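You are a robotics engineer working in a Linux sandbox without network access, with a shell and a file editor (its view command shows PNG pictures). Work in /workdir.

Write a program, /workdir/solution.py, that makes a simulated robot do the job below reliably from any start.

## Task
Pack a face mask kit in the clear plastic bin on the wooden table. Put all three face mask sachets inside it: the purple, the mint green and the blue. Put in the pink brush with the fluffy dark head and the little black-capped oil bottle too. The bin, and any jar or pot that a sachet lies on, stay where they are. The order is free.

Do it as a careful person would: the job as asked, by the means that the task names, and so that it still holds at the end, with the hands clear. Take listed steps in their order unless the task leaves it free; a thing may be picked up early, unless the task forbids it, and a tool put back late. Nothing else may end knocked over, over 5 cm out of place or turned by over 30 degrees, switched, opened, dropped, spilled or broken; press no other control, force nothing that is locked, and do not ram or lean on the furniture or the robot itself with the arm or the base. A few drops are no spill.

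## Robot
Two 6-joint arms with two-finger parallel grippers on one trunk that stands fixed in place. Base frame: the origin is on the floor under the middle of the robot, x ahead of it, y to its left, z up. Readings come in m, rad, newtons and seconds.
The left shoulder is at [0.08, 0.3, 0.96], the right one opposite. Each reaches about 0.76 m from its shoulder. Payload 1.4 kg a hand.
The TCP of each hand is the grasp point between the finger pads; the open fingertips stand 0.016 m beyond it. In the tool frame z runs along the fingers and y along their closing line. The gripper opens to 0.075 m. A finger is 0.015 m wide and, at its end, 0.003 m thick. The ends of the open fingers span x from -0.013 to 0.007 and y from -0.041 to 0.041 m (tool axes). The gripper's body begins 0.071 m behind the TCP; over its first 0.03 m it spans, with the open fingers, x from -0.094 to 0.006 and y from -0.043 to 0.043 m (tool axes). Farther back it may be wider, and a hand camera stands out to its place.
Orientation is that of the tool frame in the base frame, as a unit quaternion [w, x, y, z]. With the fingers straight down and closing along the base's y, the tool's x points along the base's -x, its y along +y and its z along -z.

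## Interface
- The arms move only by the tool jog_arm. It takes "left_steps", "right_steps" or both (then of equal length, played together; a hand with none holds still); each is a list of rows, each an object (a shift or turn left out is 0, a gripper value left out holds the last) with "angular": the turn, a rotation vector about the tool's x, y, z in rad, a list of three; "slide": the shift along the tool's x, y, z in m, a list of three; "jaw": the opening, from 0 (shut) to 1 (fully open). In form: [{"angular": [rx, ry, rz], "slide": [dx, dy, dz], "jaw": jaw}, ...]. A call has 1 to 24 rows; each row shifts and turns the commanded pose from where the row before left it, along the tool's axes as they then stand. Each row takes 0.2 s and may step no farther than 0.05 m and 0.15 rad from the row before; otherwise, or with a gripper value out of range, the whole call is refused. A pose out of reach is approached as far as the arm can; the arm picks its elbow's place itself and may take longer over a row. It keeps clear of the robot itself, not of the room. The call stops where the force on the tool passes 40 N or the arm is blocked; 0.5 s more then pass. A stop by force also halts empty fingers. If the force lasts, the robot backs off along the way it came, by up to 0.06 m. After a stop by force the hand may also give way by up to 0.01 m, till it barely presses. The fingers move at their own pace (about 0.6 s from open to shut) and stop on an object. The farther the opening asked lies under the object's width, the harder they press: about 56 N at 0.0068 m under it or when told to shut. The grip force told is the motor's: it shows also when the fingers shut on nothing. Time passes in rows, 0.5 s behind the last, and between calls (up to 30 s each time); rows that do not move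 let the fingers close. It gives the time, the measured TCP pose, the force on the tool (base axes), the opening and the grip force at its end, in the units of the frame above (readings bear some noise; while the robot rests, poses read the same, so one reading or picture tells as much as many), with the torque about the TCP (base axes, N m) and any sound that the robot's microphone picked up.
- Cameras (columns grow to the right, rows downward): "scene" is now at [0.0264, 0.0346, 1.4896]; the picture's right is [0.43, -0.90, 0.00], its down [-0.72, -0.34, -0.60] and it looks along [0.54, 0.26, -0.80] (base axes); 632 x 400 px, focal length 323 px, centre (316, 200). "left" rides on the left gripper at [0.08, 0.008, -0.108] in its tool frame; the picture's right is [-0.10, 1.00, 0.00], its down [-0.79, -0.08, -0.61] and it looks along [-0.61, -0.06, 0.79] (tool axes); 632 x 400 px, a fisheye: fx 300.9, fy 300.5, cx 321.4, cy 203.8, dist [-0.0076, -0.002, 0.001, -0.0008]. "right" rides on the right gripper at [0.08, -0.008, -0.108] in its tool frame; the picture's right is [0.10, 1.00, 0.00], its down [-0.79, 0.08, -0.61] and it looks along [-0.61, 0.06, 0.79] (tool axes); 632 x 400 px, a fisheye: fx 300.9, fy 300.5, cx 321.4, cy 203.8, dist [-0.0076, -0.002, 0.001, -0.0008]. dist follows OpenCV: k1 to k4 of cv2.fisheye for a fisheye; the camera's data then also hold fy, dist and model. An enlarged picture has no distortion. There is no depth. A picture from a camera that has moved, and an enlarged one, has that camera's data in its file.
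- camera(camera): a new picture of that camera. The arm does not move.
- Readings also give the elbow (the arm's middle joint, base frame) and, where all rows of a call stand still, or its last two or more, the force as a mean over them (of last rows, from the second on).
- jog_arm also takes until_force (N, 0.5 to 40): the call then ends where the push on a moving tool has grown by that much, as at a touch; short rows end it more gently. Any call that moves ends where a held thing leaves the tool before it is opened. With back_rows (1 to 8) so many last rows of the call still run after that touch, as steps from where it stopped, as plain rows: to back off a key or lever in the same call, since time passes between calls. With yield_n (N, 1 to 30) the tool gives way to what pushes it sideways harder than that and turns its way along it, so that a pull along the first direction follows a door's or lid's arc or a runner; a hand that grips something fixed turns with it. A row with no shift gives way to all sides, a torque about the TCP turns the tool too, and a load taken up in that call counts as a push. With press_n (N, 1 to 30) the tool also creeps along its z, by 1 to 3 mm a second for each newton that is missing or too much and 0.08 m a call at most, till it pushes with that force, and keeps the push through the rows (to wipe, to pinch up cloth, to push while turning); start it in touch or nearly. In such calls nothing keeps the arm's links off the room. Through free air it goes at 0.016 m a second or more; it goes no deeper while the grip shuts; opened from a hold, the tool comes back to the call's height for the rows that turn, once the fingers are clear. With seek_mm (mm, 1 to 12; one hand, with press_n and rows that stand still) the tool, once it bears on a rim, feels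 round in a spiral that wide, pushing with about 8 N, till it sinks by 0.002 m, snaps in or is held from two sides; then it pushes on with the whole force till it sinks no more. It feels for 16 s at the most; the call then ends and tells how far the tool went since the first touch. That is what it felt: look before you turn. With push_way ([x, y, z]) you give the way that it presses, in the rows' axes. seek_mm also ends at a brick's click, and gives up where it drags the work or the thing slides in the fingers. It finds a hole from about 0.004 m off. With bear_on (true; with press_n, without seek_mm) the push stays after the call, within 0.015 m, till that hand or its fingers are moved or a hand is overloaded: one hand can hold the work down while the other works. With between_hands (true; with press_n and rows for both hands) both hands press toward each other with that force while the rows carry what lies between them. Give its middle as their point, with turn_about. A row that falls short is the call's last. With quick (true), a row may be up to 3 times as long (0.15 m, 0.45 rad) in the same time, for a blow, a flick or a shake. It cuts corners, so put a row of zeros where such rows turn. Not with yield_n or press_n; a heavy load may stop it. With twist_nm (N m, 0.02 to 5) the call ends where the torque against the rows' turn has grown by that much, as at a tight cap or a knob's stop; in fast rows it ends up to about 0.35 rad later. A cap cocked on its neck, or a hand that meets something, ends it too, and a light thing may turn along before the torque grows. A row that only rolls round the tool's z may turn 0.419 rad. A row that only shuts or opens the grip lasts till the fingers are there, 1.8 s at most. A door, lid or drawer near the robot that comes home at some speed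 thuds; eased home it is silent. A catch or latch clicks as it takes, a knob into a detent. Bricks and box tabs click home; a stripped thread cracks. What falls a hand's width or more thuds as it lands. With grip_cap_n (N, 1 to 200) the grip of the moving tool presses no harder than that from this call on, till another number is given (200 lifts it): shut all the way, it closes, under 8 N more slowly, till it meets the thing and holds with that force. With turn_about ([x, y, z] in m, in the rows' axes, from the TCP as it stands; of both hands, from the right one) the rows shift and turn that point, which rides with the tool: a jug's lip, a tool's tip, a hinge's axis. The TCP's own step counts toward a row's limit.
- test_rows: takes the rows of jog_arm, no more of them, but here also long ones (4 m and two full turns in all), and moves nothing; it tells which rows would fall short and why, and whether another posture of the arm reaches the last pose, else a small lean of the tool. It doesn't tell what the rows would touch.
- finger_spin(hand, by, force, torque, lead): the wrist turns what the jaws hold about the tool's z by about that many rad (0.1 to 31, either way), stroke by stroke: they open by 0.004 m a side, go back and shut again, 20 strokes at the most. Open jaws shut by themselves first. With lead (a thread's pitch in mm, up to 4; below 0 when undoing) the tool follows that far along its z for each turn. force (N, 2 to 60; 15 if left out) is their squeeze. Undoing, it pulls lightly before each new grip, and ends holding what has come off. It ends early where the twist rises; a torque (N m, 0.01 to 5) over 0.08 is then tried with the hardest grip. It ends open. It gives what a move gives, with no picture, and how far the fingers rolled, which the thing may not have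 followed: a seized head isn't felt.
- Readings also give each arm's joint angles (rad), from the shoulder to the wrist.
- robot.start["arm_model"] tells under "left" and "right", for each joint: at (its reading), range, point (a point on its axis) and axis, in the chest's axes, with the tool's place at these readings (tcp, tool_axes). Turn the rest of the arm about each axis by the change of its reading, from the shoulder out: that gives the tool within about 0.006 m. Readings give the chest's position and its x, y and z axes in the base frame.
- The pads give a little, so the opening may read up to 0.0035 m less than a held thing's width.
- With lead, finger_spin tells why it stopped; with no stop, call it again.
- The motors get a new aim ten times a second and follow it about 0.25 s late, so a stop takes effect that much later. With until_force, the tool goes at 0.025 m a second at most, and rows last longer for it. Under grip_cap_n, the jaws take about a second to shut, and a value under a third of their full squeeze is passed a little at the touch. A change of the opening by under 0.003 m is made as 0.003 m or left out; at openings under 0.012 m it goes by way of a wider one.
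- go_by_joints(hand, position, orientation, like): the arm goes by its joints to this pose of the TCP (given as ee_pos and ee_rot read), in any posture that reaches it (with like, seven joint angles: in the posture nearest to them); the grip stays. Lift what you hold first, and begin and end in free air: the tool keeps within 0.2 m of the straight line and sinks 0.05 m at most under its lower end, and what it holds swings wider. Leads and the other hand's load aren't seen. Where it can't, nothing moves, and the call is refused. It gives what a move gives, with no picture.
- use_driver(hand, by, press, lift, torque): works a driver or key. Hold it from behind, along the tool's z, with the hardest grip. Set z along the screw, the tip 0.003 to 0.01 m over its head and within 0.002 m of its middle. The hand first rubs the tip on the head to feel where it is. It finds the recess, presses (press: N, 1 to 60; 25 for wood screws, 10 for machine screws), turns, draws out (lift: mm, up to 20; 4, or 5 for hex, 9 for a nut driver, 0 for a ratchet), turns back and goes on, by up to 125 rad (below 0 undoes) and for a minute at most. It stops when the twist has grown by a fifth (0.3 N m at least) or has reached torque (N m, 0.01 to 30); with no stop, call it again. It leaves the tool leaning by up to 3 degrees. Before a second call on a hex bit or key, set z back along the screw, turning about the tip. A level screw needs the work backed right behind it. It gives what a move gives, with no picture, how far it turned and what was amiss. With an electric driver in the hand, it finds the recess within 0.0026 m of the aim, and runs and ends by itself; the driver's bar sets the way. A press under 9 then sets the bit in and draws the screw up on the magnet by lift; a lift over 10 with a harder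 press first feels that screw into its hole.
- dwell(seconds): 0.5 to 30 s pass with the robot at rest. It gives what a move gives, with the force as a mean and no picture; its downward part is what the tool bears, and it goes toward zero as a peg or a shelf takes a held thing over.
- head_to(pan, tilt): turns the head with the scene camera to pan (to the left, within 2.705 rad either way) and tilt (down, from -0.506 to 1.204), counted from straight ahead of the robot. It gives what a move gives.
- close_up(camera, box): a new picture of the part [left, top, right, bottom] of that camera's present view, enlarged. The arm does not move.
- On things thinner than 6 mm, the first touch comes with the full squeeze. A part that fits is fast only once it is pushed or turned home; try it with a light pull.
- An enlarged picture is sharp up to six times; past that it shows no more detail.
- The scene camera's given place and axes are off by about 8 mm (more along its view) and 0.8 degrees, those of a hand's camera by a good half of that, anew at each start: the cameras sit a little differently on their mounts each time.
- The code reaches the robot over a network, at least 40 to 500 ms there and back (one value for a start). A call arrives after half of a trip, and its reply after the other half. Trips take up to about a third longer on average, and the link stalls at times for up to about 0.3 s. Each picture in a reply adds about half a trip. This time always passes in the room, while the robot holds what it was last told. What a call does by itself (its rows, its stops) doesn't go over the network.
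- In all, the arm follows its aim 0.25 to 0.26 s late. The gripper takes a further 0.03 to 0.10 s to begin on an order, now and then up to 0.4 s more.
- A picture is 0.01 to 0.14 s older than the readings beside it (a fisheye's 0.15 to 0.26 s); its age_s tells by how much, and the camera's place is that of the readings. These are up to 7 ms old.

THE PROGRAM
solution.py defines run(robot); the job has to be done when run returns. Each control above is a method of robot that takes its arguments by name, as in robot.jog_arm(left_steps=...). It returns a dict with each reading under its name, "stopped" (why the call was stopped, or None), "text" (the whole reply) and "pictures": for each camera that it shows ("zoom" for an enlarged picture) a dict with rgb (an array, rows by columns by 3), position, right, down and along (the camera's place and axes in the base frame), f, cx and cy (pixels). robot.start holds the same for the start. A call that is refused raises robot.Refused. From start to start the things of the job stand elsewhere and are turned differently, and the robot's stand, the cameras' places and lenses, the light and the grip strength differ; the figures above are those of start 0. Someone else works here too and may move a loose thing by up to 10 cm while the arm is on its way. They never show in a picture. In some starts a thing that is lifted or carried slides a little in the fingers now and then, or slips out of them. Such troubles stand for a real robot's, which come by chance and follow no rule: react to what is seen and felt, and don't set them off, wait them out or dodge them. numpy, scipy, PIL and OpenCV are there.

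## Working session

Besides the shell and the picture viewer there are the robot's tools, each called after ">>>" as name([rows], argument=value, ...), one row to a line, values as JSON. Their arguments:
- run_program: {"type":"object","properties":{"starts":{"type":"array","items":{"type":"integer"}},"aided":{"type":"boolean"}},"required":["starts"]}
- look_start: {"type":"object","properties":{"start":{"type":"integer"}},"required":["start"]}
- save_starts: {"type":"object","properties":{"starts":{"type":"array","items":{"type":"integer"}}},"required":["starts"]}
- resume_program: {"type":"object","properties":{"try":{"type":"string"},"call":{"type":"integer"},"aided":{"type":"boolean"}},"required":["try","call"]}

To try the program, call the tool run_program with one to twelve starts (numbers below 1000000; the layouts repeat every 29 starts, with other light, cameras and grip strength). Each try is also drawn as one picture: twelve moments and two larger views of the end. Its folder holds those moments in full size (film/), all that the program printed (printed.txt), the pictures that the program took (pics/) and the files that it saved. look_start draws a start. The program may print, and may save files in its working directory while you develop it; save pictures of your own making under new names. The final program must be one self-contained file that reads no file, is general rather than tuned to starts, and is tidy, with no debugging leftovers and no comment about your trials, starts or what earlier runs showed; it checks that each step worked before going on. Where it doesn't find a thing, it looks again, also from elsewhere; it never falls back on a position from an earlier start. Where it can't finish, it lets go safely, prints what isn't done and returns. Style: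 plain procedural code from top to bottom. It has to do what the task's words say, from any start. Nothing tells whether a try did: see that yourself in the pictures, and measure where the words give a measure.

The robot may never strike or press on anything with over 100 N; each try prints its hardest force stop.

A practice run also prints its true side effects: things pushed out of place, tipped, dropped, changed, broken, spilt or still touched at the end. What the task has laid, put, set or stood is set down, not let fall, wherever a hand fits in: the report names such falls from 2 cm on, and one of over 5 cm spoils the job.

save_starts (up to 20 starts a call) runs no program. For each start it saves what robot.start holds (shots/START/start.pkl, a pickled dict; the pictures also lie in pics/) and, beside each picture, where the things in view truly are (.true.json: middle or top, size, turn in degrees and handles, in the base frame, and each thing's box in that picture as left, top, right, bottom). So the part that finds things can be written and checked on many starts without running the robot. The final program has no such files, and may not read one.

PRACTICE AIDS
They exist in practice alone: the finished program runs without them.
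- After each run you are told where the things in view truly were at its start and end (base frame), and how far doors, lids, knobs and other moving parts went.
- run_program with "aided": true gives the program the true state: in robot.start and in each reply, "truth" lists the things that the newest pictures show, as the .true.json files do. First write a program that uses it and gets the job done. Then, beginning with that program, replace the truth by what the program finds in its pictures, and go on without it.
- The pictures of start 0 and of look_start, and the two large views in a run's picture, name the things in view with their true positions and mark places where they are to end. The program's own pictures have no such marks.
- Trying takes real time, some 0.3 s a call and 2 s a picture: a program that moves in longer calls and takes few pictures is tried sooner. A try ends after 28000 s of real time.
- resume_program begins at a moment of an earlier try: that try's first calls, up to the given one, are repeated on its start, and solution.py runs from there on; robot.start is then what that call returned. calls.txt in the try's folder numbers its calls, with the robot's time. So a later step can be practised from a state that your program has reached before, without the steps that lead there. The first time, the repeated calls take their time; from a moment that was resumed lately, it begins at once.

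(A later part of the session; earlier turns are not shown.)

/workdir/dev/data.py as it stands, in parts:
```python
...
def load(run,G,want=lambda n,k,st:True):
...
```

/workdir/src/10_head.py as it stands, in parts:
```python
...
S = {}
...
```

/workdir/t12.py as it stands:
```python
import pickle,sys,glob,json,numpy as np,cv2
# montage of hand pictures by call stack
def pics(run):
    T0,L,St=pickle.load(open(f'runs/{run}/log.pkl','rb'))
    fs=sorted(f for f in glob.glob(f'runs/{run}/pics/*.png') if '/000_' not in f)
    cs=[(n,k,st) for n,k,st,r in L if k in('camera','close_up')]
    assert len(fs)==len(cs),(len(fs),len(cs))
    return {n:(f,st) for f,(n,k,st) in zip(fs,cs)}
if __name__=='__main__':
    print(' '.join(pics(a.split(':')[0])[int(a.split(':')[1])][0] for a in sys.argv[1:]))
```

>>> run_program(starts=[2913,2945,2975,3005,3036,3066,3096,3126,3156,3186,3217,3247])

```text
start 2913: the program ran to its end; ended at 467 s after 220 calls; force stops 0; side effects: none; picture: runs/020_start2913/film.png
truly, at the start (base frame, m): face mask sachet middle [0.61, -0.019, 0.855], turned -90.0 degrees; clear organiser bin middle [0.599, 0.183, 0.837], turned -21.0 degrees; face mask sachet middle [0.71, 0.391, 0.897], turned -90.0 degrees; face mask sachet middle [0.53, 0.441, 0.855], turned -90.0 degrees; makeup brush middle [0.402, 0.369, 0.816], turned -50.0 degrees; oil dropper bottle middle [0.42, 0.011, 0.84], turned -90.0 degrees; face cream jar middle [0.53, 0.441, 0.825], turned -90.0 degrees; lid middle [0.42, 0.011, 0.874], turned -90.0 degrees; cotton bud pot middle [0.71, 0.391, 0.847], turned -90.0 degrees; clay mask jar middle [0.61, -0.019, 0.825], turned -90.0 degrees
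truly, at the end (base frame, m): face mask sachet middle [0.602, 0.193, 0.814]; clear organiser bin middle [0.599, 0.183, 0.837], turned -21.0 degrees; face mask sachet middle [0.603, 0.192, 0.81]; face mask sachet middle [0.596, 0.174, 0.806]; makeup brush middle [0.594, 0.186, 0.83], turned 39.0 degrees; oil dropper bottle middle [0.581, 0.231, 0.854], turned -157.0 degrees
truly, parts that move: dial turns from 0 (shut) to 355 (open) degrees: 0 at the start, 0 to 0 on the way, 0 at the end
The kit is packed.

start 2945: the program ran to its end; ended at 333 s after 180 calls; force stops 0; side effects: none; picture: runs/020_start2945/film.png
truly, at the start (base frame, m): face mask sachet middle [0.61, -0.102, 0.855], turned -90.0 degrees; clear organiser bin middle [0.389, 0.075, 0.837], turned -178.0 degrees; face mask sachet middle [0.71, 0.308, 0.897], turned -90.0 degrees; face mask sachet middle [0.53, 0.358, 0.855], turned -90.0 degrees; makeup brush middle [0.363, 0.333, 0.816], turned -82.0 degrees; oil dropper bottle middle [0.42, -0.072, 0.84], turned -90.0 degrees; lid middle [0.53, 0.358, 0.848], turned -90.0 degrees; face cream jar middle [0.53, 0.358, 0.825], turned -90.0 degrees; lid middle [0.42, -0.072, 0.874], turned -90.0 degrees; lid middle [0.61, -0.102, 0.848], turned -90.0 degrees; clay mask jar middle [0.61, -0.102, 0.825], turned -90.0 degrees; cotton bud pot middle [0.71, 0.308, 0.847], turned -90.0 degrees
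truly, at the end (base frame, m): face mask sachet middle [0.388, 0.097, 0.818]; clear organiser bin middle [0.389, 0.075, 0.837], turned -178.0 degrees; face mask sachet middle [0.389, 0.08, 0.817]; face mask sachet middle [0.388, 0.08, 0.817]; makeup brush middle [0.389, 0.084, 0.838], turned 47.0 degrees; oil dropper bottle middle [0.412, -0.003, 0.819], turned -83.0 degrees
The kit is packed.

start 2975: the program ran to its end; ended at 495 s after 263 calls; force stops 0; side effects: none; picture: runs/020_start2975/film.png
truly, at the start (base frame, m): face mask sachet middle [0.56, -0.15, 0.855], turned -90.0 degrees; clear organiser bin middle [0.361, 0.084, 0.837], turned -85.0 degrees; face mask sachet middle [0.66, 0.26, 0.897], turned -90.0 degrees; face mask sachet middle [0.48, 0.31, 0.855], turned -90.0 degrees; makeup brush middle [0.384, 0.318, 0.816], turned -98.0 degrees; oil dropper bottle middle [0.37, -0.12, 0.84], turned -90.0 degrees; lid middle [0.48, 0.31, 0.848], turned -90.0 degrees; face cream jar middle [0.48, 0.31, 0.825], turned -90.0 degrees; lid middle [0.37, -0.12, 0.874], turned -90.0 degrees; lid middle [0.56, -0.15, 0.848], turned -90.0 degrees; clay mask jar middle [0.56, -0.15, 0.825], turned -90.0 degrees; cotton bud pot middle [0.66, 0.26, 0.847], turned -90.0 degrees
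truly, at the end (base frame, m): face mask sachet middle [0.357, 0.086, 0.813]; clear organiser bin middle [0.361, 0.084, 0.837], turned -85.0 degrees; face mask sachet middle [0.357, 0.088, 0.809]; face mask sachet middle [0.369, 0.086, 0.806]; makeup brush middle [0.352, 0.088, 0.829], turned -145.0 degrees; oil dropper bottle middle [0.374, 0.054, 0.854], turned 5.0 degrees; lid middle [0.56, -0.15, 0.848], turned -90.0 degrees; clay mask jar middle [0.56, -0.15, 0.825], turned -90.0 degrees
The kit is packed.

start 3005: the program ran to its end; ended at 349 s after 185 calls; force stops 0; side effects: none; picture: runs/020_start3005/film.png
truly, at the start (base frame, m): face mask sachet middle [0.61, -0.082, 0.855], turned -90.0 degrees; clear organiser bin middle [0.491, 0.136, 0.837], turned 148.0 degrees; face mask sachet middle [0.71, 0.328, 0.897], turned -90.0 degrees; face mask sachet middle [0.53, 0.378, 0.855], turned -90.0 degrees; makeup brush middle [0.447, 0.418, 0.816], turned 88.0 degrees; oil dropper bottle middle [0.42, -0.052, 0.84], turned -90.0 degrees; lid middle [0.53, 0.378, 0.848], turned -90.0 degrees; face cream jar middle [0.53, 0.378, 0.825], turned -90.0 degrees; lid middle [0.42, -0.052, 0.874], turned -90.0 degrees; lid middle [0.61, -0.082, 0.848], turned -90.0 degrees; clay mask jar middle [0.61, -0.082, 0.825], turned -90.0 degrees; cotton bud pot middle [0.71, 0.328, 0.847], turned -90.0 degrees
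truly, at the end (base frame, m): face mask sachet middle [0.496, 0.143, 0.814]; clear organiser bin middle [0.491, 0.136, 0.837], turned 148.0 degrees; face mask sachet middle [0.485, 0.127, 0.809]; face mask sachet middle [0.494, 0.144, 0.806]; makeup brush middle [0.493, 0.133, 0.831], turned 28.0 degrees; oil dropper bottle middle [0.477, 0.165, 0.854], turned -123.0 degrees
truly, parts that move: dial turns from 0 (shut) to 355 (open) degrees: 0 at the start, 0 to 0 on the way, 0 at the end
The kit is packed.

start 3036: the program ran to its end; ended at 360 s after 187 calls; force stops 0; side effects: none; picture: runs/020_start3036/film.png
truly, at the start (base frame, m): face mask sachet middle [0.61, 0.022, 0.855], turned -90.0 degrees; clear organiser bin middle [0.545, 0.23, 0.837], turned -69.0 degrees; face mask sachet middle [0.71, 0.432, 0.897], turned -90.0 degrees; face mask sachet middle [0.53, 0.482, 0.855], turned -90.0 degrees; makeup brush middle [0.383, 0.407, 0.816], turned 147.0 degrees; oil dropper bottle middle [0.42, 0.052, 0.84], turned -90.0 degrees; face cream jar middle [0.53, 0.482, 0.825], turned -90.0 degrees; lid middle [0.42, 0.052, 0.874], turned -90.0 degrees; cotton bud pot middle [0.71, 0.432, 0.847], turned -90.0 degrees; clay mask jar middle [0.61, 0.022, 0.825], turned -90.0 degrees
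truly, at the end (base frame, m): face mask sachet middle [0.542, 0.232, 0.813]; clear organiser bin middle [0.545, 0.23, 0.837], turned -69.0 degrees; face mask sachet middle [0.544, 0.229, 0.809]; face mask sachet middle [0.554, 0.234, 0.806]; makeup brush middle [0.548, 0.236, 0.83], turned 172.0 degrees; oil dropper bottle middle [0.522, 0.189, 0.854], turned -157.0 degrees; dial middle [0.0, -0.62, 0.868], turned to 0.0 degrees (shut 0.0, open 355.0); kitchen timer middle [0.0, -0.62, 0.837], turned -170.0 degrees
truly, parts that move: dial turns from 0 (shut) to 355 (open) degrees: 0 at the start, 0 to 0 on the way, 0 at the end
The kit is packed.

start 3066: the program ran to its end; ended at 384 s after 199 calls; force stops 0; side effects: none; picture: runs/020_start3066/film.png
truly, at the start (base frame, m): face mask sachet middle [0.61, -0.147, 0.855], turned -90.0 degrees; clear organiser bin middle [0.473, 0.081, 0.837], turned 116.0 degrees; face mask sachet middle [0.71, 0.263, 0.897], turned -90.0 degrees; face mask sachet middle [0.53, 0.313, 0.855], turned -90.0 degrees; makeup brush middle [0.43, 0.381, 0.816], turned -87.0 degrees; oil dropper bottle middle [0.42, -0.117, 0.84], turned -90.0 degrees; lid middle [0.53, 0.313, 0.848], turned -90.0 degrees; face cream jar middle [0.53, 0.313, 0.825], turned -90.0 degrees; lid middle [0.42, -0.117, 0.874], turned -90.0 degrees; lid middle [0.61, -0.147, 0.848], turned -90.0 degrees; clay mask jar middle [0.61, -0.147, 0.825], turned -90.0 degrees; cotton bud pot middle [0.71, 0.263, 0.847], turned -90.0 degrees
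truly, at the end (base frame, m): face mask sachet middle [0.475, 0.081, 0.813]; clear organiser bin middle [0.473, 0.081, 0.837], turned 116.0 degrees; face mask sachet middle [0.474, 0.084, 0.809]; face mask sachet middle [0.474, 0.084, 0.806]; makeup brush middle [0.476, 0.08, 0.83], turned 177.0 degrees; oil dropper bottle middle [0.457, 0.039, 0.854], turned -109.0 degrees; lid middle [0.609, -0.147, 0.848], turned -91.0 degrees; clay mask jar middle [0.609, -0.147, 0.825], turned -91.0 degrees
The kit is packed.

start 3096: the program ran to its end; ended at 392 s after 202 calls; force stops 0; side effects: none; picture: runs/020_start3096/film.png
truly, at the start (base frame, m): face mask sachet middle [0.61, -0.014, 0.855], turned -90.0 degrees; clear organiser bin middle [0.53, 0.191, 0.837], turned -71.0 degrees; face mask sachet middle [0.71, 0.396, 0.897], turned -90.0 degrees; face mask sachet middle [0.53, 0.446, 0.855], turned -90.0 degrees; makeup brush middle [0.383, 0.541, 0.816], turned 20.0 degrees; oil dropper bottle middle [0.42, 0.016, 0.84], turned -90.0 degrees; face cream jar middle [0.53, 0.446, 0.825], turned -90.0 degrees; lid middle [0.42, 0.016, 0.874], turned -90.0 degrees; cotton bud pot middle [0.71, 0.396, 0.847], turned -90.0 degrees; clay mask jar middle [0.61, -0.014, 0.825], turned -90.0 degrees
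truly, at the end (base frame, m): face mask sachet middle [0.527, 0.194, 0.813]; clear organiser bin middle [0.53, 0.191, 0.837], turned -71.0 degrees; face mask sachet middle [0.527, 0.187, 0.809]; face mask sachet middle [0.539, 0.194, 0.806]; makeup brush middle [0.527, 0.185, 0.83], turned -10.0 degrees; oil dropper bottle middle [0.534, 0.22, 0.854], turned -154.0 degrees
The kit is packed.

start 3126: the program ran to its end; ended at 374 s after 185 calls; force stops 0; side effects: none; picture: runs/020_start3126/film.png
truly, at the start (base frame, m): face mask sachet middle [0.61, -0.07, 0.855], turned -90.0 degrees; clear organiser bin middle [0.568, 0.155, 0.837], turned -162.0 degrees; face mask sachet middle [0.71, 0.34, 0.897], turned -90.0 degrees; face mask sachet middle [0.53, 0.39, 0.855], turned -90.0 degrees; makeup brush middle [0.357, 0.408, 0.816], turned -100.0 degrees; oil dropper bottle middle [0.42, -0.04, 0.84], turned -90.0 degrees; lid middle [0.53, 0.39, 0.848], turned -90.0 degrees; face cream jar middle [0.53, 0.39, 0.825], turned -90.0 degrees; lid middle [0.42, -0.04, 0.874], turned -90.0 degrees; cotton bud pot middle [0.71, 0.34, 0.847], turned -90.0 degrees; clay mask jar middle [0.61, -0.07, 0.825], turned -90.0 degrees
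truly, at the end (base frame, m): face mask sachet middle [0.572, 0.148, 0.814]; clear organiser bin middle [0.568, 0.155, 0.837], turned -162.0 degrees; face mask sachet middle [0.571, 0.146, 0.81]; face mask sachet middle [0.571, 0.147, 0.806]; makeup brush middle [0.574, 0.156, 0.83], turned 138.0 degrees; oil dropper bottle middle [0.546, 0.132, 0.855], turned -70.0 degrees
truly, parts that move: dial turns from 0 (shut) to 355 (open) degrees: 0 at the start, 0 to 0 on the way, 0 at the end
The kit is packed.

start 3156: the program ran to its end; ended at 384 s after 193 calls; force stops 0; side effects: none; picture: runs/020_start3156/film.png
truly, at the start (base frame, m): face mask sachet middle [0.61, -0.171, 0.855], turned -90.0 degrees; clear organiser bin middle [0.455, 0.053, 0.837], turned 141.0 degrees; face mask sachet middle [0.71, 0.239, 0.897], turned -90.0 degrees; face mask sachet middle [0.53, 0.289, 0.855], turned -90.0 degrees; makeup brush middle [0.391, 0.336, 0.816], turned 19.0 degrees; oil dropper bottle middle [0.42, -0.141, 0.84], turned -90.0 degrees; lid middle [0.53, 0.289, 0.848], turned -90.0 degrees; face cream jar middle [0.53, 0.289, 0.825], turned -90.0 degrees; lid middle [0.42, -0.141, 0.874], turned -90.0 degrees; lid middle [0.61, -0.171, 0.848], turned -90.0 degrees; clay mask jar middle [0.61, -0.171, 0.825], turned -90.0 degrees; cotton bud pot middle [0.71, 0.239, 0.847], turned -90.0 degrees
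truly, at the end (base frame, m): face mask sachet middle [0.458, 0.053, 0.813]; clear organiser bin middle [0.455, 0.053, 0.837], turned 141.0 degrees; face mask sachet middle [0.458, 0.051, 0.809]; face mask sachet middle [0.458, 0.057, 0.806]; makeup brush middle [0.456, 0.047, 0.83], turned 21.0 degrees; oil dropper bottle middle [0.445, 0.085, 0.855], turned -84.0 degrees; lid middle [0.606, -0.171, 0.848], turned -90.0 degrees; dial middle [0.0, -0.62, 0.868], turned to 0.0 degrees (shut 0.0, open 355.0); clay mask jar middle [0.606, -0.171, 0.825], turned -90.0 degrees; kitchen timer middle [0.0, -0.62, 0.837], turned -170.0 degrees
truly, parts that move: dial turns from 0 (shut) to 355 (open) degrees: 0 at the start, 0 to 0 on the way, 0 at the end
The kit is packed.

start 3186: the program ran to its end; ended at 465 s after 232 calls; force stops 0; side effects: none; picture: runs/020_start3186/film.png
truly, at the start (base frame, m): face mask sachet middle [0.561, -0.23, 0.855], turned -90.0 degrees; clear organiser bin middle [0.554, -0.013, 0.837], turned 23.0 degrees; face mask sachet middle [0.661, 0.18, 0.897], turned -90.0 degrees; face mask sachet middle [0.481, 0.23, 0.855], turned -90.0 degrees; makeup brush middle [0.354, 0.232, 0.816], turned -85.0 degrees; oil dropper bottle middle [0.371, -0.2, 0.84], turned -90.0 degrees; lid middle [0.371, -0.2, 0.874], turned -90.0 degrees; lid middle [0.481, 0.23, 0.848], turned -90.0 degrees; face cream jar middle [0.481, 0.23, 0.825], turned -90.0 degrees; lid middle [0.561, -0.23, 0.848], turned -90.0 degrees; clay mask jar middle [0.561, -0.23, 0.825], turned -90.0 degrees; cotton bud pot middle [0.661, 0.18, 0.848], turned -90.0 degrees
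truly, at the end (base frame, m): face mask sachet middle [0.555, -0.015, 0.813]; clear organiser bin middle [0.554, -0.013, 0.837], turned 23.0 degrees; face mask sachet middle [0.557, -0.019, 0.809]; face mask sachet middle [0.555, -0.019, 0.806]; makeup brush middle [0.354, 0.232, 0.816], turned -85.0 degrees; oil dropper bottle middle [0.542, -0.017, 0.854], turned -67.0 degrees; lid middle [0.561, -0.23, 0.848], turned -90.0 degrees; clay mask jar middle [0.561, -0.23, 0.825], turned -90.0 degrees
brush: it has been moved
brush: it has been moved
brush: it has been moved
brush: it has been moved
brush: it has been moved
brush: it has been moved
Not in the bin: brush

start 3217: the program ran to its end; ended at 521 s after 241 calls; force stops 0; side effects: none; picture: runs/020_start3217/film.png
truly, at the start (base frame, m): face mask sachet middle [0.61, -0.041, 0.855], turned -90.0 degrees; clear organiser bin middle [0.589, 0.153, 0.837], turned 156.0 degrees; face mask sachet middle [0.71, 0.369, 0.897], turned -90.0 degrees; face mask sachet middle [0.53, 0.419, 0.855], turned -90.0 degrees; makeup brush middle [0.381, 0.484, 0.815], turned -155.0 degrees; oil dropper bottle middle [0.42, -0.011, 0.84], turned -90.0 degrees; face cream jar middle [0.53, 0.419, 0.825], turned -90.0 degrees; lid middle [0.42, -0.011, 0.874], turned -90.0 degrees; cotton bud pot middle [0.71, 0.369, 0.847], turned -90.0 degrees; clay mask jar middle [0.61, -0.041, 0.825], turned -90.0 degrees
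truly, at the end (base frame, m): face mask sachet middle [0.593, 0.16, 0.813]; clear organiser bin middle [0.589, 0.153, 0.837], turned 156.0 degrees; face mask sachet middle [0.588, 0.156, 0.809]; face mask sachet middle [0.585, 0.144, 0.806]; makeup brush middle [0.59, 0.152, 0.83], turned -144.0 degrees; oil dropper bottle middle [0.409, -0.184, 0.84], turned -105.0 degrees; lid middle [0.409, -0.184, 0.874], turned -105.0 degrees
oil bottle: it has been moved
oil bottle: it has been moved
oil bottle: it has been moved
oil bottle: it has been moved
oil bottle: it has been moved
oil bottle: it has been moved
Not in the bin: oil bottle

start 3247: the program ran to its end; ended at 348 s after 201 calls; force stops 0; side effects: none; picture: runs/020_start3247/film.png
truly, at the start (base frame, m): face mask sachet middle [0.61, -0.006, 0.855], turned -90.0 degrees; clear organiser bin middle [0.4, 0.237, 0.837], turned 151.0 degrees; face mask sachet middle [0.71, 0.404, 0.897], turned -90.0 degrees; face mask sachet middle [0.53, 0.454, 0.855], turned -90.0 degrees; makeup brush middle [0.381, 0.592, 0.816], turned 18.0 degrees; oil dropper bottle middle [0.42, 0.024, 0.84], turned -90.0 degrees; face cream jar middle [0.53, 0.454, 0.825], turned -90.0 degrees; lid middle [0.42, 0.024, 0.874], turned -90.0 degrees; cotton bud pot middle [0.71, 0.404, 0.847], turned -90.0 degrees; clay mask jar middle [0.61, -0.006, 0.825], turned -90.0 degrees
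truly, at the end (base frame, m): face mask sachet middle [0.396, 0.226, 0.831]; clear organiser bin middle [0.4, 0.237, 0.837], turned 151.0 degrees; face mask sachet middle [0.388, 0.214, 0.818]; face mask sachet middle [0.388, 0.214, 0.817]; makeup brush middle [0.409, 0.26, 0.84], turned -70.0 degrees; oil dropper bottle middle [0.382, 0.305, 0.827], turned -32.0 degrees
truly, parts that move: dial turns from 0 (shut) to 355 (open) degrees: 0 at the start, 0 to 0 on the way, 0 at the end
The kit is packed.
```

```bash
cd /workdir && cat ends.py pv.py; python3 ends.py 020; grep -c FAILED runs/020_*/log.txt; grep FAILED runs/020_start{2975,2913}/log.txt
```

```text
import sys,glob,os,cv2,numpy as np
# last zoom picture of each try of a run
ims=[]
for d in sorted(glob.glob(f'runs/{sys.argv[1]}_start*'),key=lambda d:int(d.split('start')[-1])):
    f=sorted(glob.glob(d+'/pics/*_zoom.png'))[-1]; i=cv2.imread(f); i=np.clip(i*(150/np.percentile(i,70)),0,255).astype(np.uint8)
    i=cv2.resize(i,(474,300),interpolation=cv2.INTER_AREA); cv2.putText(i,d.split('_')[-1]+' '+os.path.basename(f)[:3],(4,16),0,0.55,(0,0,255),2); ims.append(i)
ims+=[np.zeros_like(ims[0])]*(-len(ims)%4)
cv2.imwrite('m.png',np.vstack([np.hstack(ims[k:k+4]) for k in range(0,len(ims),4)]))
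# usage: pv.py RUN:lo-hi[:kind] ...   montage of the program's pictures
import sys,numpy as np,cv2
from t12 import pics
ims=[]
for a in sys.argv[1:]:
    a=a.split(':'); lo,hi=(map(int,(a[1].split('-')*2)[:2])); P=pics(a[0])
    for n in sorted(P):
        if lo<=n<=hi and (len(a)<3 or a[2] in P[n][0]):
            im=cv2.imread(P[n][0]); im=np.clip(im*min(2.0,190/np.percentile(im,95)),0,255).astype(np.uint8); im=cv2.resize(im,(632,400))
            cv2.putText(im,f'{a[0]} #{n}',(4,16),0,0.55,(0,255,255),2); ims.append(im)
c=min(3,len(ims))
while len(ims)%c: ims.append(ims[0]*0)
M=np.vstack([np.hstack(ims[i:i+c]) for i in range(0,len(ims),c)]); s=min(1,1500/M.shape[1]); cv2.imwrite('m.png',cv2.resize(M,None,fx=s,fy=s,interpolation=cv2.INTER_AREA))
runs/020_start2913/log.txt:0
runs/020_start2945/log.txt:0
runs/020_start2975/log.txt:3
runs/020_start3005/log.txt:0
runs/020_start3036/log.txt:0
runs/020_start3066/log.txt:0
runs/020_start3096/log.txt:0
runs/020_start3126/log.txt:0
runs/020_start3156/log.txt:0
runs/020_start3186/log.txt:6
runs/020_start3217/log.txt:6
runs/020_start3247/log.txt:0
runs/020_start2975/log.txt:#88 FAILED the bin is out of sight in deliver>lay_sachet>g>bin_stayed
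runs/020_start2975/log.txt:#133 FAILED the bin is out of sight in deliver>lay_sachet>g>bin_stayed
runs/020_start2975/log.txt:#238 FAILED the bin is out of sight in deliver>set_solid_down>g>bin_stayed
```

View /workdir/m.png

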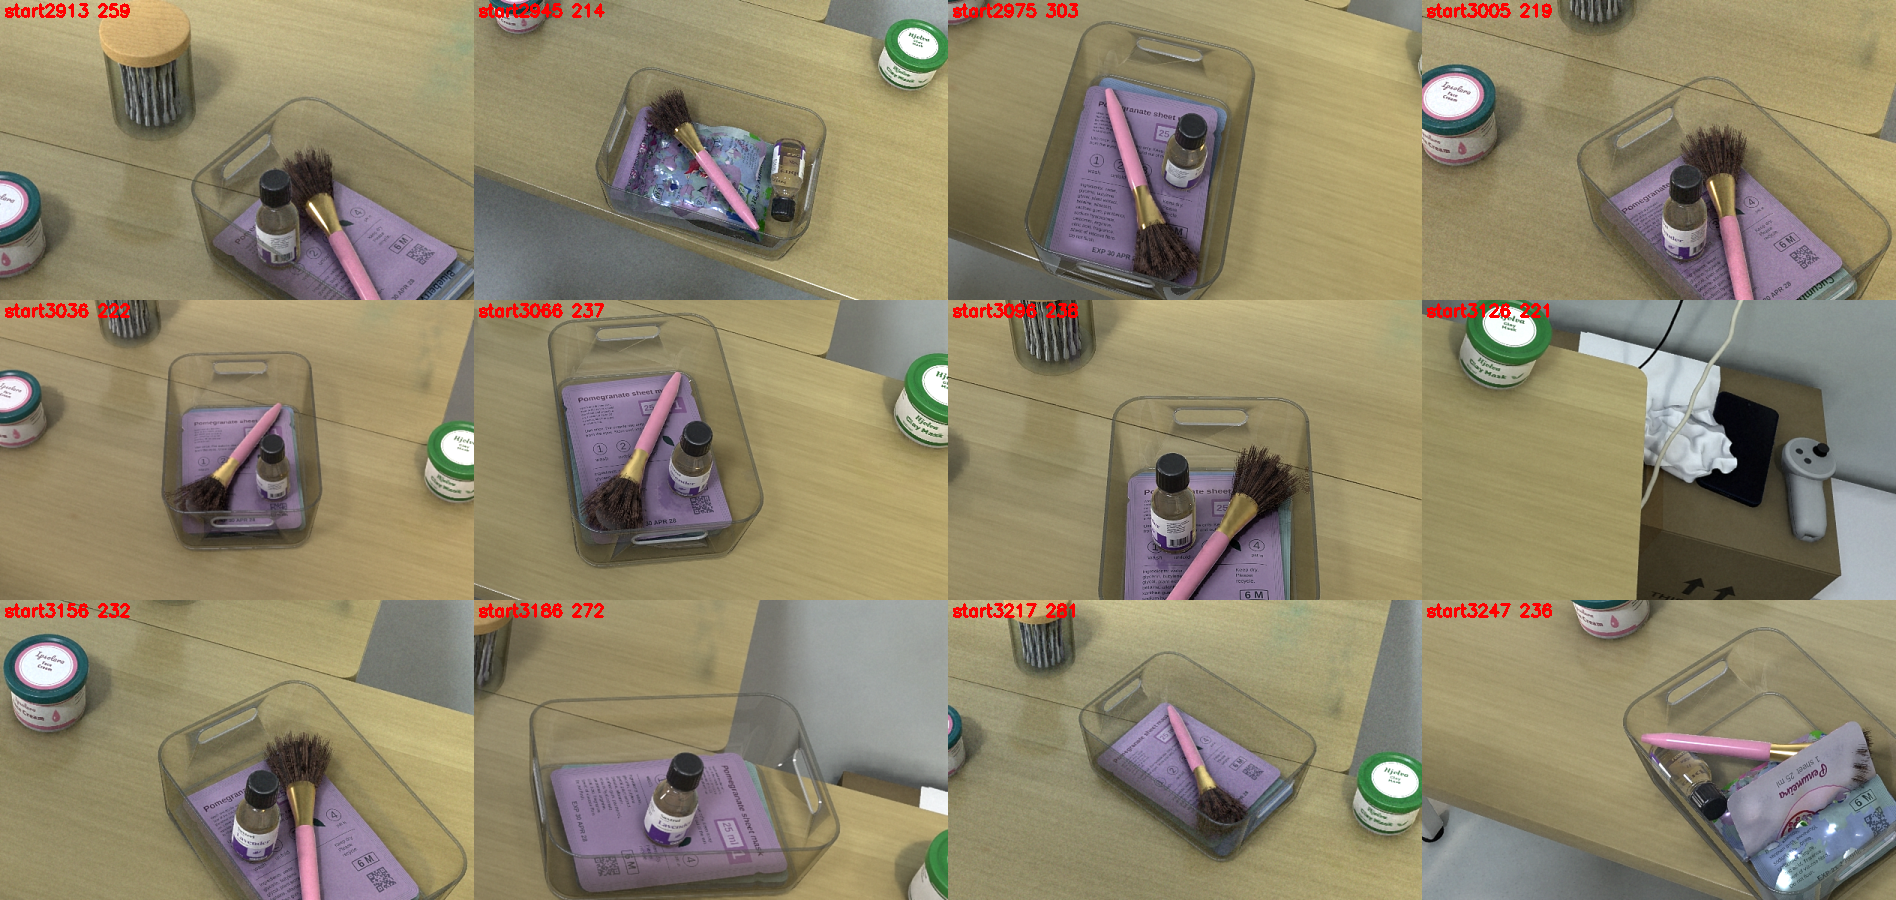

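```bash
cd /workdir && grep -B4 -m2 FAILED runs/020_start3186/log.txt | cut -c1-200; grep -B4 -m2 FAILED runs/020_start3217/log.txt | cut -c1-200; grep -B5 -A4 -m1 FAILED runs/020_start2975/log.txt | cut -c1-200; for s in 3186 3217 2975; do grep -h "fit_arm\|^cpu" runs/020_start$s/log.txt | cut -c1-420; done; cat t12.py | head -30
```

```text
#135 see_on_table ['brush'] (0.9969, ([0.3592 0.2351 0.81  ], [ 0.0445 -0.999   0.065 ]))
#135 see_on_table ['bottle'] (0.9256, ([ 0.3724 -0.1957  0.8415], [0. 0. 1.]))
#135 survey [] ()
#135 plan_solid ['brush'] (2.204, left, (0.6981, 1, 0))
#140 FAILED it has been moved in pack_kit>move_solid>g>take_solid
--
#146 see_on_table ['brush'] (0.9973, ([0.3592 0.2346 0.81  ], [ 0.0434 -0.9991  0.065 ]))
#146 see_on_table ['bottle'] (0.9251, ([ 0.3724 -0.1956  0.8415], [0. 0. 1.]))
#146 survey [] ()
#146 plan_solid ['brush'] (2.204, left, (0.6981, 1, 0))
#151 FAILED it has been moved in pack_kit>move_solid>g>take_solid
#187 see_in_bin ['brush'] (0.986, ([0.579  0.1634 0.8238], [-0.7996 -0.6005  0.065 ]))
#187 see_on_table ['bottle'] (0.9672, ([ 0.3997 -0.1729  0.8415], [0. 0. 1.]))
#187 survey [] ()
#187 plan_solid ['bottle'] (1.573, left, (0.733, 1, 0))
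#192 FAILED it has been moved in pack_kit>move_solid>g>take_solid
--
#196 see_in_bin ['brush'] (0.9849, ([0.5789 0.1637 0.8238], [-0.8011 -0.5986  0.065 ]))
#196 see_on_table ['bottle'] (0.969, ([ 0.4    -0.1725  0.8415], [0. 0. 1.]))
#196 survey [] ()
#196 plan_solid ['bottle'] (1.536, left, (0.733, 1, 0))
#201 FAILED it has been moved in pack_kit>move_solid>g>take_solid
#83 search_bin [] ([0.3375 0.0813 0.1362], [0.298  0.3096 0.3236 0.4264])
#85 search_bin [] ([0.3484 0.0782 0.0696], [0.     0.4947 0.5155 0.8258])
#86 search_bin [] ([0.3374 0.0815 0.14  ], [0.2743 0.3222 0.3267 0.5077])
#87 search_bin [] ([0.4945 0.0861 0.45  ], [0.1175 0.1521 0.4422 0.6618])
#88 search_bin [] ([0.4957 0.0868 0.4337], [0.058  0.1784 0.3874 0.676 ])
#88 FAILED the bin is out of sight in deliver>lay_sachet>g>bin_stayed
#94 search_bin [] ([0.3473 0.0795 0.0847], [0.4354 0.9644 0.9974 0.9988])
#94 survey [] ()
#97 search_bin [] ([0.3383 0.0783 0.0648], [0.1113 0.4866 0.5124 0.6113])
#97 bin_stayed ['left'] False
#37 fit_arm ['left'] 0.5551
#64 fit_arm ['right'] 0.4353
cpu 62.94 fix {left:[ 0.012   0.002   0.0054  0.0473  0.0054 -0.0483  0.0184  0.005   0.0016 -0.0042  0.0007  0.0027 -0.0095 -0.0103 -0.0022], right:[ 0.0042  0.0172  0.0001  0.0424  0.0412 -0.0188  0.0125  0.0075  0.006  -0.002  -0.0009 -0.008  -0.0078  0.0028  0.0029]} [-0.      0.0003  0.001   0.0088 -0.0013  0.001 ]
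#35 fit_arm ['left'] 0.6346
#61 fit_arm ['right'] 0.3399
cpu 100.2 fix {left:[-0.0177  0.0007  0.0071 -0.0238 -0.0269  0.0506 -0.0199  0.0111  0.0038 -0.001   0.0059  0.0075 -0.0044  0.0089  0.0042], right:[ 0.0177 -0.005   0.007   0.0065  0.0041  0.0082 -0.0049  0.0041 -0.0002 -0.0063  0.0036 -0.0039  0.0069  0.0008  0.0025]} [-0.     -0.0003 -0.0009  0.0045 -0.008   0.0059]
#36 fit_arm ['left'] 0.5004
#63 fit_arm ['right'] 0.6023
cpu 87.7 fix {left:[ 0.0159  0.007   0.001  -0.0158  0.0352  0.0343 -0.017  -0.004   0.0045  0.0005 -0.0005 -0.0047 -0.0041  0.0041  0.0028], right:[-0.0239  0.0262 -0.0045  0.0142 -0.0578 -0.0784 -0.0131 -0.0031  0.0093 -0.0018 -0.0002 -0.0054  0.0034  0.0061  0.0066]} [ 0.     -0.0004 -0.0012 -0.0013 -0.0004  0.0003]
import pickle,sys,glob,json,numpy as np,cv2
# montage of hand pictures by call stack
def pics(run):
    T0,L,St=pickle.load(open(f'runs/{run}/log.pkl','rb'))
    fs=sorted(f for f in glob.glob(f'runs/{run}/pics/*.png') if '/000_' not in f)
    cs=[(n,k,st) for n,k,st,r in L if k in('camera','close_up')]
    assert len(fs)==len(cs),(len(fs),len(cs))
    return {n:(f,st) for f,(n,k,st) in zip(fs,cs)}
if __name__=='__main__':
    print(' '.join(pics(a.split(':')[0])[int(a.split(':')[1])][0] for a in sys.argv[1:]))
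```

```bash
cd /workdir && python3 pv.py 020_start3186:136-140 020_start3217:188-192 020_start2975:82-86; cat dev/data.py
```

```text
# offline access to the pictures of a run, as the program saw them
import glob,json,pickle,numpy as np,cv2
def load(run,G,want=lambda n,k,st:True):
    S=G['S']
    T0,L,St=pickle.load(open(f'runs/{run}/log.pkl','rb')); S.update(St)
    fs=sorted(f for f in glob.glob(f'runs/{run}/pics/*.png') if '/000_' not in f); i=0
    truth={}; 
    for n,k,st,r in L:
        if 'left_joint angles' in r: S['reading']=r
        if k in('camera','close_up'):
            f=fs[i]; i+=1
            if not want(n,k,st): continue
            j=json.load(open(f[:-4]+'.json')) if glob.glob(f[:-4]+'.json') else None
            if j is None: continue
            pic={a:(np.array(b) if isinstance(b,list) else b) for a,b in j.items()}; pic['rgb']=cv2.imread(f)[...,::-1].copy()
            kind=f.split('_')[-1][:-4]
            if kind in('scene','zoom'): cam=G['remounted'](G['developed'](pic,'scene'),S['head_fix'])
            else:
                class R:
                    def dwell(s,**k): return S['reading']
                    def camera(s,camera): return {'pictures':{camera:pic}}
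                S['robot']=R(); cam=G['hand_picture'](kind)
            yield n,kind,st,f,cam,r.get('truth',[])
```

View /workdir/m.png

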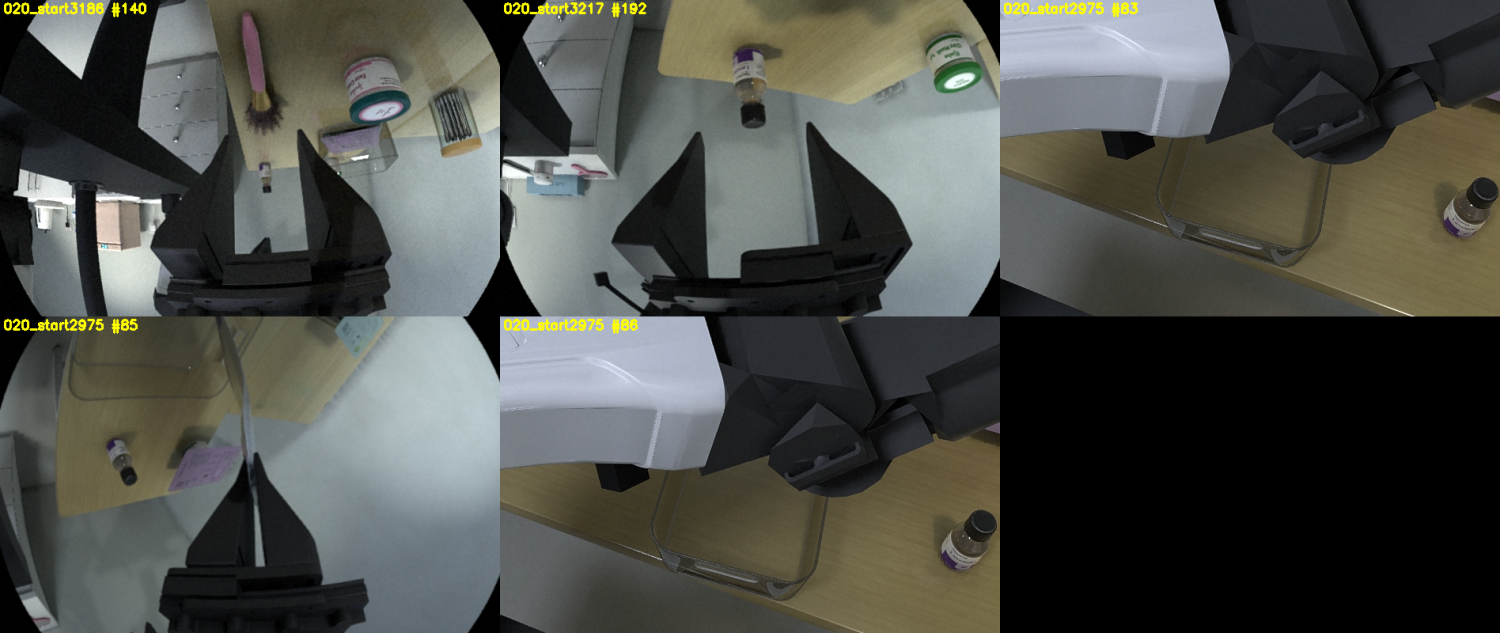

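```bash
cd /workdir && cat > t22.py <<'E'
import sys,glob,re,numpy as np,pickle,cv2
sys.path.insert(0,'dev'); import data
G={}; exec(''.join(open(f).read() for f in sorted(glob.glob('src/*.py'))),G); S=G['S']
np.set_printoptions(precision=4,suppress=True,linewidth=200)
for d in sorted(glob.glob(f'runs/{sys.argv[1]}_start*')):
    run=d.split('/')[1]; log=open(d+'/log.txt').read().split('\n')
    done=set()
    for n,kind,st,f,cam,truth in data.load(run,G,lambda n,k,st:'take_solid' in st):
        name=None; poses={}
        for l in log:
            m=re.match(r"#(\d+) (\w+) \['(\w+)'\] (.*)",l)
            if m and int(m[1])<n:
                if m[2]=='plan_solid': name=m[3]; plan=m[4]
                if m[2]=='see_on_table':
                    v=[float(x) for x in re.findall(r'-?\d+\.?\d*(?:e-?\d+)?',m[4])]
                    if v[0]>0.75: poses[m[3]]=(np.array(v[1:4]),np.array(v[4:7]))
        if (name,plan) in done: continue
        done.add((name,plan))
        G['add_solid_colours'](cam); sc,seen=G['fit_solid'](cam,name,poses[name],0.8)
        ray=poses[name][0]-cam['position']; dist=np.linalg.norm(ray); ray/=dist
        dd=seen[0]-poses[name][0]
        print(run,n,name,plan,'score %.2f'%sc,'d',(dd*1000).round(1),'ax %.2f'%np.linalg.norm(seen[1]-poses[name][1]),'ray z %.2f'%ray[2],'perp %.1f'%(1000*np.linalg.norm(np.cross(dd,ray))))
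E
python3 t22.py 020
```

```text
020_start2913 113 bottle (0.6263, right, (0.2618, 1, 0)) score 0.86 d [ 0.7 -1.7  0. ] ax 0.00 ray z -0.83 perp 1.7
020_start2913 163 brush (1.964, left, (0.4887, 1, 0)) score 0.96 d [ 0.9 -5.   0. ] ax 0.02 ray z -0.69 perp 4.0
020_start2913 195 bottle (1.237, left, (0.5236, 1, 0)) score 0.97 d [4.7 1.9 0. ] ax 0.00 ray z -0.65 perp 3.7
020_start2945 129 brush (0.4832, left, (0, 1, 0)) score 0.94 d [-3.1 -5.1  0. ] ax 0.01 ray z -0.95 perp 5.7
020_start2945 154 bottle (1.145, right, (0.5236, 1, 0)) score 0.81 d [-1.5  4.5  0. ] ax 0.00 ray z -0.65 perp 3.2
020_start2975 187 brush (0.3598, left, (0, 1, 0)) score 0.94 d [-1.2 -5.   0. ] ax 0.00 ray z -0.94 perp 4.9
020_start2975 220 bottle (1.002, right, (0.2618, 1, 0)) score 0.98 d [ 4.  -0.3  0. ] ax 0.00 ray z -0.82 perp 3.3
020_start3005 132 brush (0.6299, left, (0.2618, 1, 0)) score 0.93 d [-1.1  1.8  0. ] ax 0.00 ray z -0.83 perp 1.8
020_start3005 161 bottle (1.127, left, (0.5236, 1, 0)) score 0.92 d [ 1.3 -3.7  0. ] ax 0.00 ray z -0.64 perp 3.7
020_start3036 135 brush (0.9201, left, (-0.4887, -1, 0)) score 0.76 d [-5.9 -1.2  0. ] ax 0.01 ray z -0.70 perp 5.2
020_start3036 163 bottle (1.146, left, (0.5236, 1, 0)) score 0.94 d [ 0.6 -0.7  0. ] ax 0.00 ray z -0.64 perp 0.8
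020_start3066 136 brush (0.6017, left, (-0.2618, -1, 0)) score 0.98 d [-1.6  1.4  0. ] ax 0.02 ray z -0.84 perp 2.0
020_start3066 167 bottle (1.368, left, (0.5236, 1, 0)) score 1.00 d [ 2.4 -8.4  0. ] ax 0.00 ray z -0.65 perp 6.4
020_start3096 146 brush (0.6866, left, (0.2618, 1, 0)) score 0.92 d [ 3.2 -1.5  0. ] ax 0.02 ray z -0.83 perp 3.2
020_start3096 174 bottle (1.124, left, (0.5236, 1, 0)) score 0.94 d [ 2.6 -0.4  0. ] ax 0.00 ray z -0.64 perp 1.7
020_start3126 130 brush (0.9201, left, (-0.4887, -1, 0)) score 0.90 d [-1.5  3.8  0. ] ax 0.02 ray z -0.72 perp 3.4
020_start3126 159 bottle (1.067, left, (0.5236, 1, 0)) score 0.88 d [2.3 0.  0. ] ax 0.00 ray z -0.67 perp 1.5
020_start3156 136 brush (0.5666, left, (0.2618, 1, 0)) score 0.93 d [0.4 0.4 0. ] ax 0.02 ray z -0.83 perp 0.4
020_start3156 167 bottle (1.543, left, (0.5236, 1, 0)) score 0.93 d [-1.5 -9.8  0. ] ax 0.00 ray z -0.62 perp 8.6
020_start3186 140 brush (2.204, left, (0.6981, 1, 0)) score 0.93 d [ -1.5 -10.8   0. ] ax 0.07 ray z -0.55 perp 6.1
020_start3186 205 bottle (0.8754, right, (0.5236, 1, 0)) score 0.98 d [ 3.7 -1.7  0. ] ax 0.00 ray z -0.65 perp 3.0
020_start3217 113 bottle (0.7424, right, (0.2618, 1, 0)) score 0.91 d [-1.3 -1.3  0. ] ax 0.00 ray z -0.83 perp 1.6
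020_start3217 163 brush (1.964, left, (-0.4887, -1, 0)) score 0.77 d [-5.9 -2.1  0. ] ax 0.01 ray z -0.73 perp 4.6
020_start3217 192 bottle (1.573, left, (0.733, 1, 0)) score 0.97 d [  2.5 -11.1   0. ] ax 0.00 ray z -0.50 perp 6.4
020_start3217 201 bottle (1.536, left, (0.733, 1, 0)) score 0.97 d [  2.1 -12.    0. ] ax 0.00 ray z -0.52 perp 7.1
020_start3217 210 bottle (1.54, left, (0.733, 1, 0)) score 0.97 d [  2.5 -12.5   0. ] ax 0.00 ray z -0.52 perp 7.3
020_start3217 219 bottle (1.543, left, (0.733, 1, 0)) score 0.96 d [  1.9 -11.6   0. ] ax 0.00 ray z -0.51 perp 6.8
020_start3217 228 bottle (1.545, left, (0.733, 1, 0)) score 0.97 d [  2.9 -11.8   0. ] ax 0.00 ray z -0.52 perp 6.9
020_start3217 237 bottle (1.539, left, (0.733, 1, 0)) score 0.97 d [  2.1 -11.5   0. ] ax 0.00 ray z -0.52 perp 6.7
020_start3247 152 brush (0.5666, left, (0.2618, 1, 0)) score 0.93 d [3.3 0.1 0. ] ax 0.03 ray z -0.83 perp 2.8
020_start3247 178 bottle (0.7536, left, (0.2618, 1, 0)) score 1.00 d [ 0.  -0.1  0. ] ax 0.00 ray z -0.81 perp 0.1
```

```bash
cd /workdir && cat > bv.py <<'E'
# montage of the bin views of tries
import sys,numpy as np,cv2
from t12 import pics
rows=[]
for run in sys.argv[1:]:
    P=pics(run); ims=[]
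    for n in sorted(P):
        if 'place_bin>measure_bin' in P[n][1]:
            im=cv2.imread(P[n][0]); im=np.clip(im*min(2.0,190/np.percentile(im,95)),0,255).astype(np.uint8); im=cv2.resize(im,(632,400))[:,116:516]
            cv2.putText(im,f'{run[-4:]} #{n}',(4,16),0,0.55,(0,255,255),2); ims.append(im)
    rows.append(np.hstack(ims[-5:]))
M=np.vstack(rows); s=min(1,1600/M.shape[1]); cv2.imwrite('m.png',cv2.resize(M,None,fx=s,fy=s,interpolation=cv2.INTER_AREA))
E
python3 bv.py 020_start2945 020_start3247
cat > t23.py <<'E'
import sys,pickle,numpy as np,glob
G={}; exec(''.join(open(f).read() for f in sorted(glob.glob('src/*.py'))),G); S=G['S']
np.set_printoptions(precision=1,suppress=True,linewidth=200)
for run in sys.argv[1:]:
    T0,L,St=pickle.load(open(f'runs/{run}/log.pkl','rb')); S.update(St); print(run)
    for n,k,st,r in L:
        if 'set_solid_down' in st and k=='jog_arm' or 'creep' in st:
            S['reading']=r; h='left' if np.abs(G['joints']('left')-G['PARK']['left']).max()>0.2 else 'right'
            p,A=G['tool'](h); print(n,st[-45:],h,p*1000,'gap %.1f'%(1000*r[h+'_finger_gap']),np.array(r[h+'_contact_force']))
E
python3 t23.py 020_start2945 020_start3247
```

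```text
020_start2945
135 set_solid_down>carry>swing>follow>jog left [383.6  70.1 969.5] gap 13.2 [-6.3  2.9 -2.1]
138 deliver>set_solid_down>straight>follow>jog left [385.2  67.5 860.5] gap 13.2 [-1.2  1.6  0.1]
139 set_solid_down>settle>straight>follow>jog left [382.9  69.  855.5] gap 13.2 [ 0.4  0.6 -0.2]
140 e_solid>deliver>set_solid_down>creep_down>jog left [384.   68.5 852.3] gap 13.2 [-1.   0.4  2.8]
141 e_solid>deliver>set_solid_down>creep_down>jog left [383.5  68.3 848.1] gap 13.2 [ 0.4 -0.1  2. ]
142 e_solid>deliver>set_solid_down>creep_down>jog left [383.6  68.2 843.8] gap 13.2 [ 0.  -0.4  1.4]
143 e_solid>deliver>set_solid_down>creep_down>jog left [384.   68.  841.1] gap 13.2 [0.2 0.  2.2]
144 e_solid>deliver>set_solid_down>creep_down>jog left [382.9  68.6 839.5] gap 13.2 [0.3 0.8 1.8]
145 e_solid>deliver>set_solid_down>creep_down>jog left [383.7  68.2 838.3] gap 13.2 [ 0.6 -0.1  1.4]
146 move_solid>deliver>set_solid_down>set_gap>jog left [383.8  67.4 838.3] gap 25.3 [-1.   1.3  1. ]
147 deliver>set_solid_down>straight>follow>jog left [380.7  70.4 950.7] gap 25.3 [-0.3  0.8 -2.2]
163 set_solid_down>carry>swing>follow>jog right [415.5  39.6 985.7] gap 31.0 [2.5 3.8 2.6]
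167 deliver>set_solid_down>straight>follow>jog right [415.   39.9 872. ] gap 31.0 [0.4 1.  1.3]
168 e_solid>deliver>set_solid_down>creep_down>jog right [414.9  39.8 866.2] gap 31.0 [-0.8  0.1  1.3]
169 e_solid>deliver>set_solid_down>creep_down>jog right [414.1  39.  860.3] gap 31.0 [-3.1 -4.5  1.1]
170 e_solid>deliver>set_solid_down>creep_down>jog right [414.7  39.6 857.6] gap 31.0 [-0.3 -0.2  2. ]
171 e_solid>deliver>set_solid_down>creep_down>jog right [414.8  39.6 853.8] gap 31.0 [-0.4  0.4  1.5]
172 e_solid>deliver>set_solid_down>creep_down>jog right [415.2  40.1 852.6] gap 31.0 [-0.5 -0.1  1.9]
173 e_solid>deliver>set_solid_down>creep_down>jog right [415.2  40.1 852.1] gap 31.0 [1.5 0.6 2.1]
174 e_solid>deliver>set_solid_down>creep_down>jog right [416.6  41.6 851.8] gap 31.0 [0.  0.3 3.2]
175 e_solid>deliver>set_solid_down>creep_down>jog right [417.8  41.6 851.2] gap 31.0 [-1.5 -0.4  2.3]
176 move_solid>deliver>set_solid_down>set_gap>jog right [418.   41.3 851.9] gap 46.0 [0.2 0.8 1.4]
177 deliver>set_solid_down>straight>follow>jog right [414.6  38.5 965.2] gap 46.0 [-7.2 -9.  -4.4]
020_start3247
158 set_solid_down>carry>swing>follow>jog left [409.8 239.6 965. ] gap 13.4 [ 5.5 -0.3  0.8]
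161 deliver>set_solid_down>straight>follow>jog left [407.1 239.  865. ] gap 13.3 [0.3 0.3 0.1]
162 set_solid_down>settle>straight>follow>jog left [405.7 237.9 859.6] gap 13.3 [-0.6  1.   1.8]
163 e_solid>deliver>set_solid_down>creep_down>jog left [404.4 238.2 854.5] gap 13.3 [0.3 0.  1.8]
164 e_solid>deliver>set_solid_down>creep_down>jog left [404.1 238.2 849.1] gap 13.3 [ 0.  -0.1  2.6]
165 e_solid>deliver>set_solid_down>creep_down>jog left [404.7 238.5 844.6] gap 13.3 [ 0.1 -0.2  1.3]
166 e_solid>deliver>set_solid_down>creep_down>jog left [403.6 238.7 843.1] gap 13.3 [-0.8 -0.4  2.1]
167 e_solid>deliver>set_solid_down>creep_down>jog left [404.5 238.5 842.1] gap 13.3 [ 0.6 -0.6  1.4]
168 e_solid>deliver>set_solid_down>creep_down>jog left [404.  238.7 840.4] gap 13.3 [-0.3 -0.6  1.6]
169 e_solid>deliver>set_solid_down>creep_down>jog left [404.1 238.6 837.6] gap 13.3 [ 0.2 -0.4  2.1]
170 move_solid>deliver>set_solid_down>set_gap>jog left [404.2 238.6 837.6] gap 25.2 [-1.2 -1.1  0.6]
171 deliver>set_solid_down>straight>follow>jog left [403.4 239.8 954.6] gap 25.2 [-3.8  1.3 -3.4]
184 set_solid_down>carry>swing>follow>jog left [395.5 278.3 978.3] gap 31.1 [ 4.  -2.   0.6]
186 deliver>set_solid_down>straight>follow>jog left [395.1 281.7 881.8] gap 31.1 [0.1 0.  3. ]
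187 set_solid_down>settle>straight>follow>jog left [394.3 280.8 872.9] gap 31.1 [-0.1  0.6  1.2]
188 e_solid>deliver>set_solid_down>creep_down>jog left [394.5 281.5 868.1] gap 31.1 [-0.3 -0.1  1.1]
189 e_solid>deliver>set_solid_down>creep_down>jog left [394.7 281.5 863.7] gap 31.1 [ 0.5 -0.9  1.5]
190 e_solid>deliver>set_solid_down>creep_down>jog left [393.9 281.6 860.7] gap 31.1 [0.1 0.2 1.6]
191 e_solid>deliver>set_solid_down>creep_down>jog left [394.4 280.9 857.7] gap 31.1 [0.9 0.5 1.1]
192 e_solid>deliver>set_solid_down>creep_down>jog left [394.8 281.5 856.4] gap 31.1 [ 0.5 -0.4  1.8]
193 e_solid>deliver>set_solid_down>creep_down>jog left [394.1 281.6 855.5] gap 31.1 [ 1.1 -0.1  0.1]
194 e_solid>deliver>set_solid_down>creep_down>jog left [394.7 281.5 854.9] gap 31.1 [0.2 0.  2.8]
195 e_solid>deliver>set_solid_down>creep_down>jog left [396.2 281.4 853.4] gap 31.1 [-0.6  0.2  4.9]
196 move_solid>deliver>set_solid_down>set_gap>jog left [396.3 281.1 853.5] gap 46.1 [-0.2 -1.4  2.4]
197 deliver>set_solid_down>straight>follow>jog left [392.4 280.3 967. ] gap 46.1 [-1.2  0.6 -2.2]
```

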